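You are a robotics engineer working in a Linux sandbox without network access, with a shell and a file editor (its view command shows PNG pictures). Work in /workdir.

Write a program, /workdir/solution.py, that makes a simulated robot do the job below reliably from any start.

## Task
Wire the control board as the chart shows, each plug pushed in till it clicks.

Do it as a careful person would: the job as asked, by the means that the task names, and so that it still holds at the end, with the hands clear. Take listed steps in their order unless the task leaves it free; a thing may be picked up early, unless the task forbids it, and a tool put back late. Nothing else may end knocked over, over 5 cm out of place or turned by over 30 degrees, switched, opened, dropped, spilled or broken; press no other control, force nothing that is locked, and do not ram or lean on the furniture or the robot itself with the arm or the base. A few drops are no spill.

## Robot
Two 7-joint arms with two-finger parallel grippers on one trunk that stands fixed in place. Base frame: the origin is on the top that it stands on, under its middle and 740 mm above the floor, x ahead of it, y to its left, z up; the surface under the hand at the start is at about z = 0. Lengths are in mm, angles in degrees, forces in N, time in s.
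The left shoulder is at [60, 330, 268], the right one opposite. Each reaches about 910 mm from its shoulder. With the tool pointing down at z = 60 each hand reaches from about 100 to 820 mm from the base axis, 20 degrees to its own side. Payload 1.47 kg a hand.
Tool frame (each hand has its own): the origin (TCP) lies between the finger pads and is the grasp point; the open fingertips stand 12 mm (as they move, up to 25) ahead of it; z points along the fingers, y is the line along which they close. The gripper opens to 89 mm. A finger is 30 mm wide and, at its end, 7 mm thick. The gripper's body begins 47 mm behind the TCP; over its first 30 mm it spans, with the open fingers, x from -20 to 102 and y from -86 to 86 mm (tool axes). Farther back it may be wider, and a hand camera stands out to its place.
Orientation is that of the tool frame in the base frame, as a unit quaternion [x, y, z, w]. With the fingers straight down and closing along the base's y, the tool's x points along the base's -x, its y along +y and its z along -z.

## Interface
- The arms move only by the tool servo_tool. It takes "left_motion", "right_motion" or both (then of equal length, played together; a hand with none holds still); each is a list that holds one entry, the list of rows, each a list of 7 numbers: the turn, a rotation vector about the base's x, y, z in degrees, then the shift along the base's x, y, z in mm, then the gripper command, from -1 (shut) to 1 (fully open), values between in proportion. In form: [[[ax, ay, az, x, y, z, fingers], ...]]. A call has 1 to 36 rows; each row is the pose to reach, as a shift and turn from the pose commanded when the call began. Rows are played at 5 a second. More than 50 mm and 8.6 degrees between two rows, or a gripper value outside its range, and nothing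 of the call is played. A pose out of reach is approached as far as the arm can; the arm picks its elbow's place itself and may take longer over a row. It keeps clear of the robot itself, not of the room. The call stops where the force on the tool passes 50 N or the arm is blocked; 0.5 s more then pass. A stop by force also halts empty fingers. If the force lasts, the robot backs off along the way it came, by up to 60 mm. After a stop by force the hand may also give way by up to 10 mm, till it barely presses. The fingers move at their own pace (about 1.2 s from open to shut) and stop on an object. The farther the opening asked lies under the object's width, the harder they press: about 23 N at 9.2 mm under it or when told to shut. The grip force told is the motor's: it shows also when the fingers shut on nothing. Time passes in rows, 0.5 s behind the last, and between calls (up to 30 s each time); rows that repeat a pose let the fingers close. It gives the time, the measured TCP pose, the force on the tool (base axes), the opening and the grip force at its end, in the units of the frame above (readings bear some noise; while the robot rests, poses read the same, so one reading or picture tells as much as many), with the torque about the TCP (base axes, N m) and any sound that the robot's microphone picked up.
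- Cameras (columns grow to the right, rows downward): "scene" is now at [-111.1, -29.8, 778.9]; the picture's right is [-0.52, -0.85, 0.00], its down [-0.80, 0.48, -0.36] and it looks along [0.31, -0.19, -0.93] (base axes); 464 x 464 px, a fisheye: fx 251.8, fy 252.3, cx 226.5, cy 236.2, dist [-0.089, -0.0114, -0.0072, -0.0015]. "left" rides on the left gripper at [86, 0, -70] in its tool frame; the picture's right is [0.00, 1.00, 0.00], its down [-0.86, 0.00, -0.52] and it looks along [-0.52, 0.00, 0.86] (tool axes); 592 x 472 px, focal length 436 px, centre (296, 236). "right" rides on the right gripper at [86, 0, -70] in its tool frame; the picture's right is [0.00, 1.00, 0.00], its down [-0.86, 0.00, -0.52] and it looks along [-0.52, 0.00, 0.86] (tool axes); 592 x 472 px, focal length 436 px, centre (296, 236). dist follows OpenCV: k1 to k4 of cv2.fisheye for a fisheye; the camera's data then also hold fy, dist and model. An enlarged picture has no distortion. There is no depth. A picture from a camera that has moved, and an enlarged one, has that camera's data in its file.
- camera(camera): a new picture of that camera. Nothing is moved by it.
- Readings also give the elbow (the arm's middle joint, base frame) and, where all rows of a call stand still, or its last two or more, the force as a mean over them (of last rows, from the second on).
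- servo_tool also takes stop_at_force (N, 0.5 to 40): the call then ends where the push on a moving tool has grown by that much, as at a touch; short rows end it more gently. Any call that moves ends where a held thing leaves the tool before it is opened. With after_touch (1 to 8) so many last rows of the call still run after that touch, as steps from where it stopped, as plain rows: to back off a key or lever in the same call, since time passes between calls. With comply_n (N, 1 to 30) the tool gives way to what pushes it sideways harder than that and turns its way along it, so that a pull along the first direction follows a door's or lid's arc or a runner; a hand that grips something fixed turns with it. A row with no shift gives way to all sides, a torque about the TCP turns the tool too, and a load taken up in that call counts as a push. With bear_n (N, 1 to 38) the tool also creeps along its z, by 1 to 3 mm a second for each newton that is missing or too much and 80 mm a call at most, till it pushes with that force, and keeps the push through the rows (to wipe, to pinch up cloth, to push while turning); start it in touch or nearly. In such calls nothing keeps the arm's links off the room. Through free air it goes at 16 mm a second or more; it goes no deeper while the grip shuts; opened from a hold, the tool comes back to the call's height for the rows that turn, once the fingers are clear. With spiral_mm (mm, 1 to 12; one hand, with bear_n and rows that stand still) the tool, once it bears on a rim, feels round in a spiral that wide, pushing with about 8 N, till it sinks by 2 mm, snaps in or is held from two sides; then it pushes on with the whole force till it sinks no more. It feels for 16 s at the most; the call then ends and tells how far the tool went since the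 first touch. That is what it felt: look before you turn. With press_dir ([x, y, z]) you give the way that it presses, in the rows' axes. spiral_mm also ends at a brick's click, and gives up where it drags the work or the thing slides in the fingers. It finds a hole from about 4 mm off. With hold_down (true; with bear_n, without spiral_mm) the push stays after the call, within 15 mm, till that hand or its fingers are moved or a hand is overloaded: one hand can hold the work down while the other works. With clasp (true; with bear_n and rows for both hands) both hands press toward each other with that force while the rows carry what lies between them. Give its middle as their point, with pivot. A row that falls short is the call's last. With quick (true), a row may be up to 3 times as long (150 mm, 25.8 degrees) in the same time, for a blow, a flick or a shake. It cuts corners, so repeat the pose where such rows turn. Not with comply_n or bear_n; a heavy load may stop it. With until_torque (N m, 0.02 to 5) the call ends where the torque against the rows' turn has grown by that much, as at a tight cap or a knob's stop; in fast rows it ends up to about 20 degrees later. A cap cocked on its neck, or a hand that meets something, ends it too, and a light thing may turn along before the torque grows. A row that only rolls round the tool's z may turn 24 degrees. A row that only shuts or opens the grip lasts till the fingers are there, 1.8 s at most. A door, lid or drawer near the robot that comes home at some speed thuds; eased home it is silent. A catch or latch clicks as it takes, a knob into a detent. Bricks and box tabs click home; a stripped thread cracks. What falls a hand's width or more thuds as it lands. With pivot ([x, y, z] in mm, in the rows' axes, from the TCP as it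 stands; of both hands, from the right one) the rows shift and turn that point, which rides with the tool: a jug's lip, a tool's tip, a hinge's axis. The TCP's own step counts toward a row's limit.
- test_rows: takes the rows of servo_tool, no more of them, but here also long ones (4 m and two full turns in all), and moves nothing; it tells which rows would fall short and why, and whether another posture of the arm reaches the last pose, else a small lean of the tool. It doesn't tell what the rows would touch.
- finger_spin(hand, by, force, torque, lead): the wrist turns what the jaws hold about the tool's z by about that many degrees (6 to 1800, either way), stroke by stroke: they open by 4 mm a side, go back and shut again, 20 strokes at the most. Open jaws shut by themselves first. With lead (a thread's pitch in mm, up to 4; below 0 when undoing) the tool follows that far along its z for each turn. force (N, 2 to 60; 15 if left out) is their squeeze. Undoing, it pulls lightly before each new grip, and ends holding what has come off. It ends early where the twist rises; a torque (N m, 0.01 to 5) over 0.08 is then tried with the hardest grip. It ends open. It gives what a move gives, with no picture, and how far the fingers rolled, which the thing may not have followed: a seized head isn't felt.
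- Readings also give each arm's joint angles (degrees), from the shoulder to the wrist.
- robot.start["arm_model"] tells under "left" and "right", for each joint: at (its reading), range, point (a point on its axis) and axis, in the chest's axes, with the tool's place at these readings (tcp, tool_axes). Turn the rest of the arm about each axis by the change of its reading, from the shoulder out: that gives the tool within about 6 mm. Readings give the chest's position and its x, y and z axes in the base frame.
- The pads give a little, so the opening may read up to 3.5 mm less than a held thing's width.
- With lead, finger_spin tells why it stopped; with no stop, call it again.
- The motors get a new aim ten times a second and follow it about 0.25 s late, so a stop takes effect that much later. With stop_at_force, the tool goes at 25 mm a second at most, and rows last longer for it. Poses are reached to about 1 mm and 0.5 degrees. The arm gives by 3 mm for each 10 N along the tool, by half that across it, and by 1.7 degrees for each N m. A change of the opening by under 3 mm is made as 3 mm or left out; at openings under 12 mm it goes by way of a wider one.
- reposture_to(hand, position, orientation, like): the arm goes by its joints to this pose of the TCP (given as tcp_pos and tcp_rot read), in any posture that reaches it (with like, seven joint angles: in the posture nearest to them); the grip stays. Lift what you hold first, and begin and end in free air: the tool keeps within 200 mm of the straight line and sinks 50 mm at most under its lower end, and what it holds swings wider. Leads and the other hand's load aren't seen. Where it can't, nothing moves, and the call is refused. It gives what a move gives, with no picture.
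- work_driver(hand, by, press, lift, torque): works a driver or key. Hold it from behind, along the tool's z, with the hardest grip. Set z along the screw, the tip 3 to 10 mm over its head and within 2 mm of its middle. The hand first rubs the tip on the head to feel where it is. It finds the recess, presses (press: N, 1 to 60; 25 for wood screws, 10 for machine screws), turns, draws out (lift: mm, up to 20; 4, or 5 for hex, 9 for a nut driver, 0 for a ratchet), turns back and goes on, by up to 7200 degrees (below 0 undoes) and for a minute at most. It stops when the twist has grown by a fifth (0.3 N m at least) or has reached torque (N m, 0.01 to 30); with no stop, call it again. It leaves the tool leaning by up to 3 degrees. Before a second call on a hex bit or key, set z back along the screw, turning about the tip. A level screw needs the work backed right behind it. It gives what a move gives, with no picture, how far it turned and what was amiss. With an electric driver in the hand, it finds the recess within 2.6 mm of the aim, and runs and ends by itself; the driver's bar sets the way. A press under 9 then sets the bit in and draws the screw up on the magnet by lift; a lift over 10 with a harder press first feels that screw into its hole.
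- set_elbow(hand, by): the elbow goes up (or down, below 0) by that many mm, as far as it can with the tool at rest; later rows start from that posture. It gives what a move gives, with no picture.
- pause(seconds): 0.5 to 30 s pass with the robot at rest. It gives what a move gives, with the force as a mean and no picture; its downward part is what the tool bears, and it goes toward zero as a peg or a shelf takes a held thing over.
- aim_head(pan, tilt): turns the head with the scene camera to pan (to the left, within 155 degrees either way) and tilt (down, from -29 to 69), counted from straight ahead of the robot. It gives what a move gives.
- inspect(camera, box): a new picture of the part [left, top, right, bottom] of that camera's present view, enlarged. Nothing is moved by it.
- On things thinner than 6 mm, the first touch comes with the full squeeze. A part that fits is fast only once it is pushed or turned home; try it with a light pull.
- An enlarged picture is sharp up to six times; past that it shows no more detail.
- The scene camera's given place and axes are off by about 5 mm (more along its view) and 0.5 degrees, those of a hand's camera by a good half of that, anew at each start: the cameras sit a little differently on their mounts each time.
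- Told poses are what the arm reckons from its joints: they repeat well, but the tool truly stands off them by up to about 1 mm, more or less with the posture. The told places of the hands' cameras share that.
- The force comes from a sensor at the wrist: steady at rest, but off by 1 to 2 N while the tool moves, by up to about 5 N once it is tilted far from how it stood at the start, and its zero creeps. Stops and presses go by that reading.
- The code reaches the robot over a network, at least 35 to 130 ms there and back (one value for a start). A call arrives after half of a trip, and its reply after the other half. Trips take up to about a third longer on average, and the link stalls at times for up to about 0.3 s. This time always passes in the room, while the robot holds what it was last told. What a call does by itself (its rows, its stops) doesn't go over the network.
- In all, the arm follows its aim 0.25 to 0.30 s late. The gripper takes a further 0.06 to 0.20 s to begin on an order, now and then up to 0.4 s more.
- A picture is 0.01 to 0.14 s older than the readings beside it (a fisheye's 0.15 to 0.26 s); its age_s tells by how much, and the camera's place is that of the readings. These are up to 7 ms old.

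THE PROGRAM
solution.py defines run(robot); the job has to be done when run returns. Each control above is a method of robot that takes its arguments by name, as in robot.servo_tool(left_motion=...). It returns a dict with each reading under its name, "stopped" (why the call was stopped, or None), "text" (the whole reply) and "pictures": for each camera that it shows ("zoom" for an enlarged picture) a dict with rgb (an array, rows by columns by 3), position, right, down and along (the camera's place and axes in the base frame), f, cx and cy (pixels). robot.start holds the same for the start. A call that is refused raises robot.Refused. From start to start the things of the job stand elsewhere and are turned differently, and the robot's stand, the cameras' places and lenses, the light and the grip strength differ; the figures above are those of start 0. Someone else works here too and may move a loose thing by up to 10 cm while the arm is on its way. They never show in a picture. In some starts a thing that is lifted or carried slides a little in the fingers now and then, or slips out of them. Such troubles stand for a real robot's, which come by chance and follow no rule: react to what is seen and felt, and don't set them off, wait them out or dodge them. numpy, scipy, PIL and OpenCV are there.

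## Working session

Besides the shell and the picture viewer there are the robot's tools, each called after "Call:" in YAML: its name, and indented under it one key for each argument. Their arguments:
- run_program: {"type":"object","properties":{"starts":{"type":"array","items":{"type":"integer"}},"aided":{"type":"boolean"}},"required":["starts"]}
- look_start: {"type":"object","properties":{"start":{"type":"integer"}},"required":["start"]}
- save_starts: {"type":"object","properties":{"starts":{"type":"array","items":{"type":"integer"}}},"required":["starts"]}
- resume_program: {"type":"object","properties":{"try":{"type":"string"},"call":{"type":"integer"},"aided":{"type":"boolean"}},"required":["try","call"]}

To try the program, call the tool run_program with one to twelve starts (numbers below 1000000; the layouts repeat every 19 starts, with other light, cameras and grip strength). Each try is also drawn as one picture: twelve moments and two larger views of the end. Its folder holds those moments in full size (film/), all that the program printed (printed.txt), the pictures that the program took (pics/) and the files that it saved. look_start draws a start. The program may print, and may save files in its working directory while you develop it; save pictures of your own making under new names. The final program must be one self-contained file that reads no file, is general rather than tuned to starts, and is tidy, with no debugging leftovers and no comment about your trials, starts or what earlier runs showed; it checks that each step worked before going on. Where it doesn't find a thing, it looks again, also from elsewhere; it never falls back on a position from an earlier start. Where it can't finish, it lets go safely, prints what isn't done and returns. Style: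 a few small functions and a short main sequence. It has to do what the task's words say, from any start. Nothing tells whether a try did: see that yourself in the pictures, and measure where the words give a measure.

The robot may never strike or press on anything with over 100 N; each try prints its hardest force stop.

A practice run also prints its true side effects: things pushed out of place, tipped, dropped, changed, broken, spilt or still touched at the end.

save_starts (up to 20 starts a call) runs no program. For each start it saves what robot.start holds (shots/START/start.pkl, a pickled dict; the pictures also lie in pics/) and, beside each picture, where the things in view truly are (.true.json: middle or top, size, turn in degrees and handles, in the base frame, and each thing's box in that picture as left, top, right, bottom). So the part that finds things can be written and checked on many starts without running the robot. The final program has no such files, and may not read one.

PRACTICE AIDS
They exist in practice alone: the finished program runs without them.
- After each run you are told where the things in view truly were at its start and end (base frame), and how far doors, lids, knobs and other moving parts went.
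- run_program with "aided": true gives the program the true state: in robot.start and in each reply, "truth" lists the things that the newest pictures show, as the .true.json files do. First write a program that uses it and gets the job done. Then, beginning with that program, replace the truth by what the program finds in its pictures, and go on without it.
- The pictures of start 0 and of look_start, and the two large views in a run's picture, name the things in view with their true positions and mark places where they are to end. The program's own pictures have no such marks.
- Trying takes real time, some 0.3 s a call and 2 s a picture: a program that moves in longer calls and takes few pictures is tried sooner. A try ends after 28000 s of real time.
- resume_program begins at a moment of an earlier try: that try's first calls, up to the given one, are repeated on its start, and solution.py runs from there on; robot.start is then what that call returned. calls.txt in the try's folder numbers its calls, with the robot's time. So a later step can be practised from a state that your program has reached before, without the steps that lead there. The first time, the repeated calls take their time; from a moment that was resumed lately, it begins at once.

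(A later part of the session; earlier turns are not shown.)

View /workdir/dev/e_d.png

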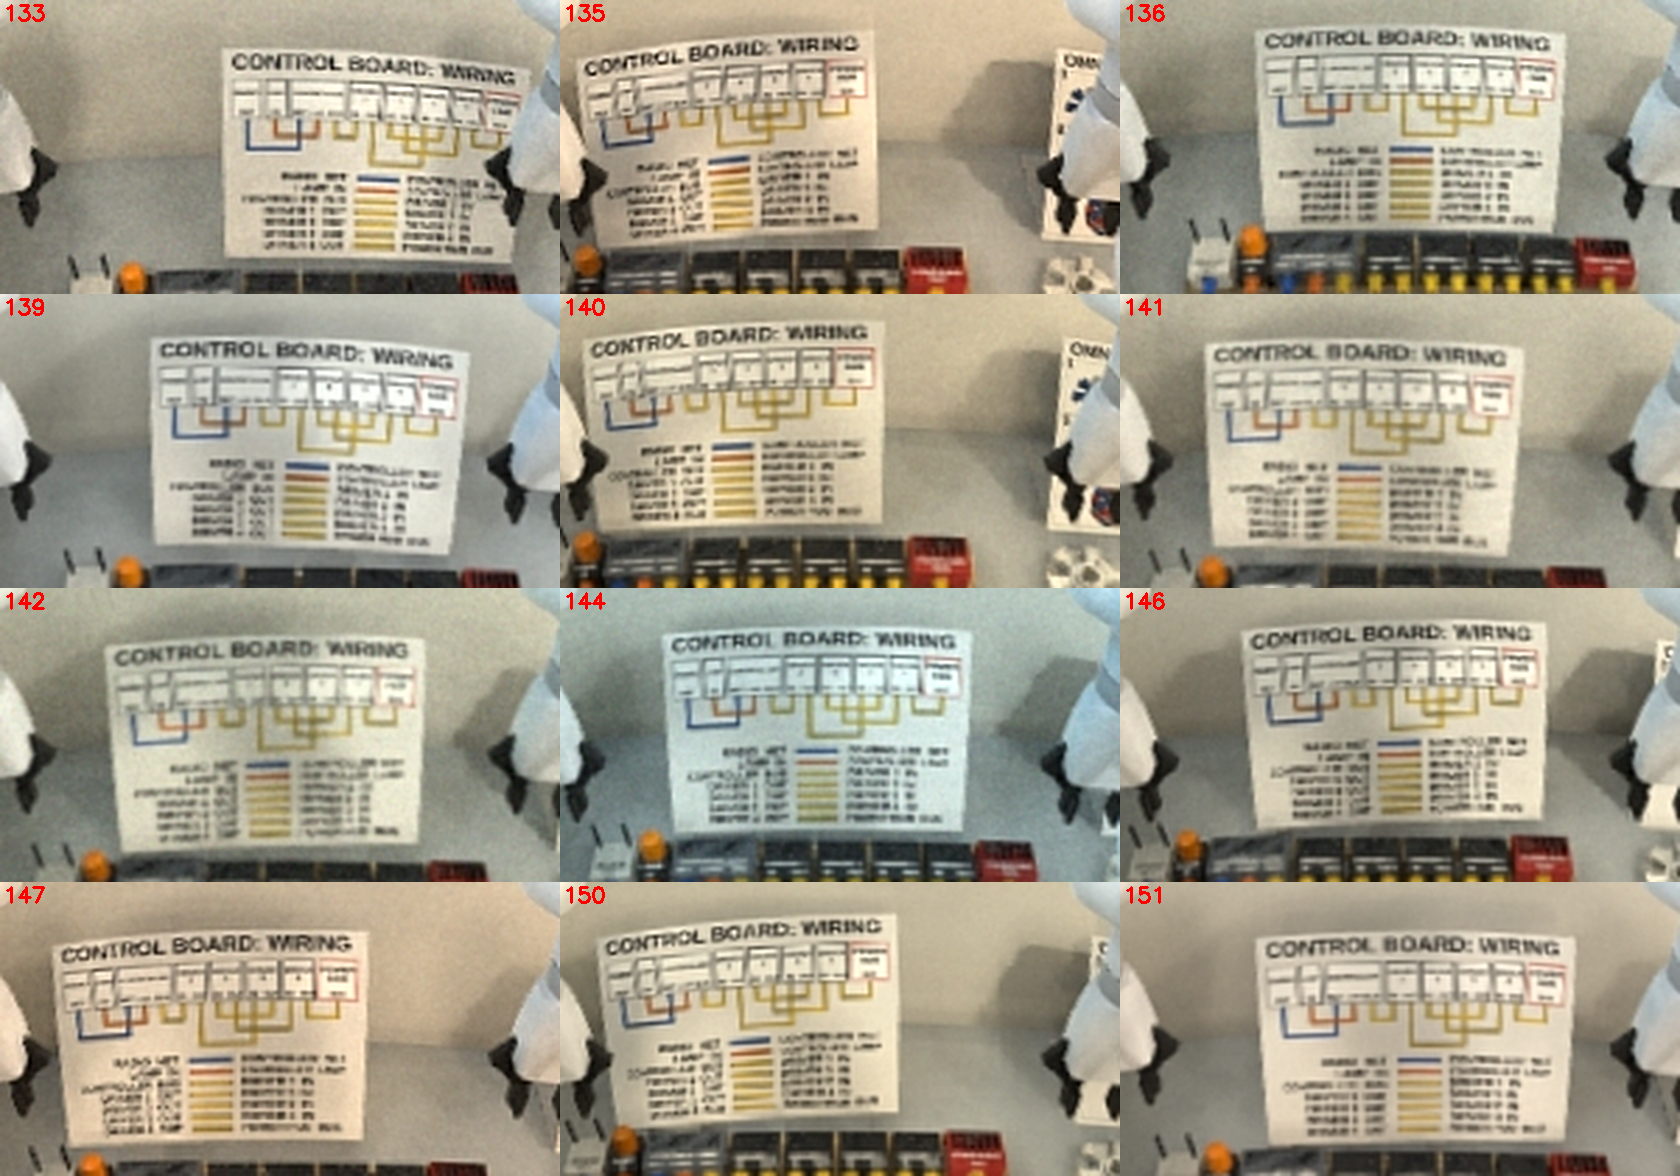

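```bash
cd /workdir && grep -nE "open\(|pickle|truth|note\(|# dev|imwrite|import (os|sys|json)" solution.py; echo "leftover check done"; python3 -m pyflakes solution.py 2>/dev/null; ls runs/032_start139; sed -n '60,66p' runs/032_start139/calls.txt | cut -c1-250; for d in runs/032_*; do echo $d snap $(grep -ci snap $d/calls.txt) thud $(grep -ci thud $d/calls.txt) left $(grep -ciE "leaves|left the|slip" $d/calls.txt) spiral $(grep -c spiral $d/calls.txt); done; rm -rf __pycache__
```

```text
leftover check done
calls.txt
film
film.png
pics
printed.txt
solution.py
60 82.6 s servo_tool
61 83.7 s servo_tool
62 85.9 s servo_tool
63 89.1 s servo_tool
64 90.7 s servo_tool
65 91.7 s reposture_to
66 91.8 s camera
runs/032_start133 snap 0 thud 0 left 0 spiral 0
runs/032_start135 snap 0 thud 0 left 0 spiral 0
runs/032_start136 snap 0 thud 0 left 0 spiral 0
runs/032_start139 snap 0 thud 0 left 0 spiral 0
runs/032_start140 snap 0 thud 0 left 0 spiral 0
runs/032_start141 snap 0 thud 0 left 0 spiral 0
runs/032_start142 snap 0 thud 0 left 0 spiral 0
runs/032_start144 snap 0 thud 0 left 0 spiral 0
runs/032_start146 snap 0 thud 0 left 0 spiral 0
runs/032_start147 snap 0 thud 0 left 0 spiral 0
runs/032_start150 snap 0 thud 0 left 0 spiral 0
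runs/032_start151 snap 0 thud 0 left 0 spiral 0
```

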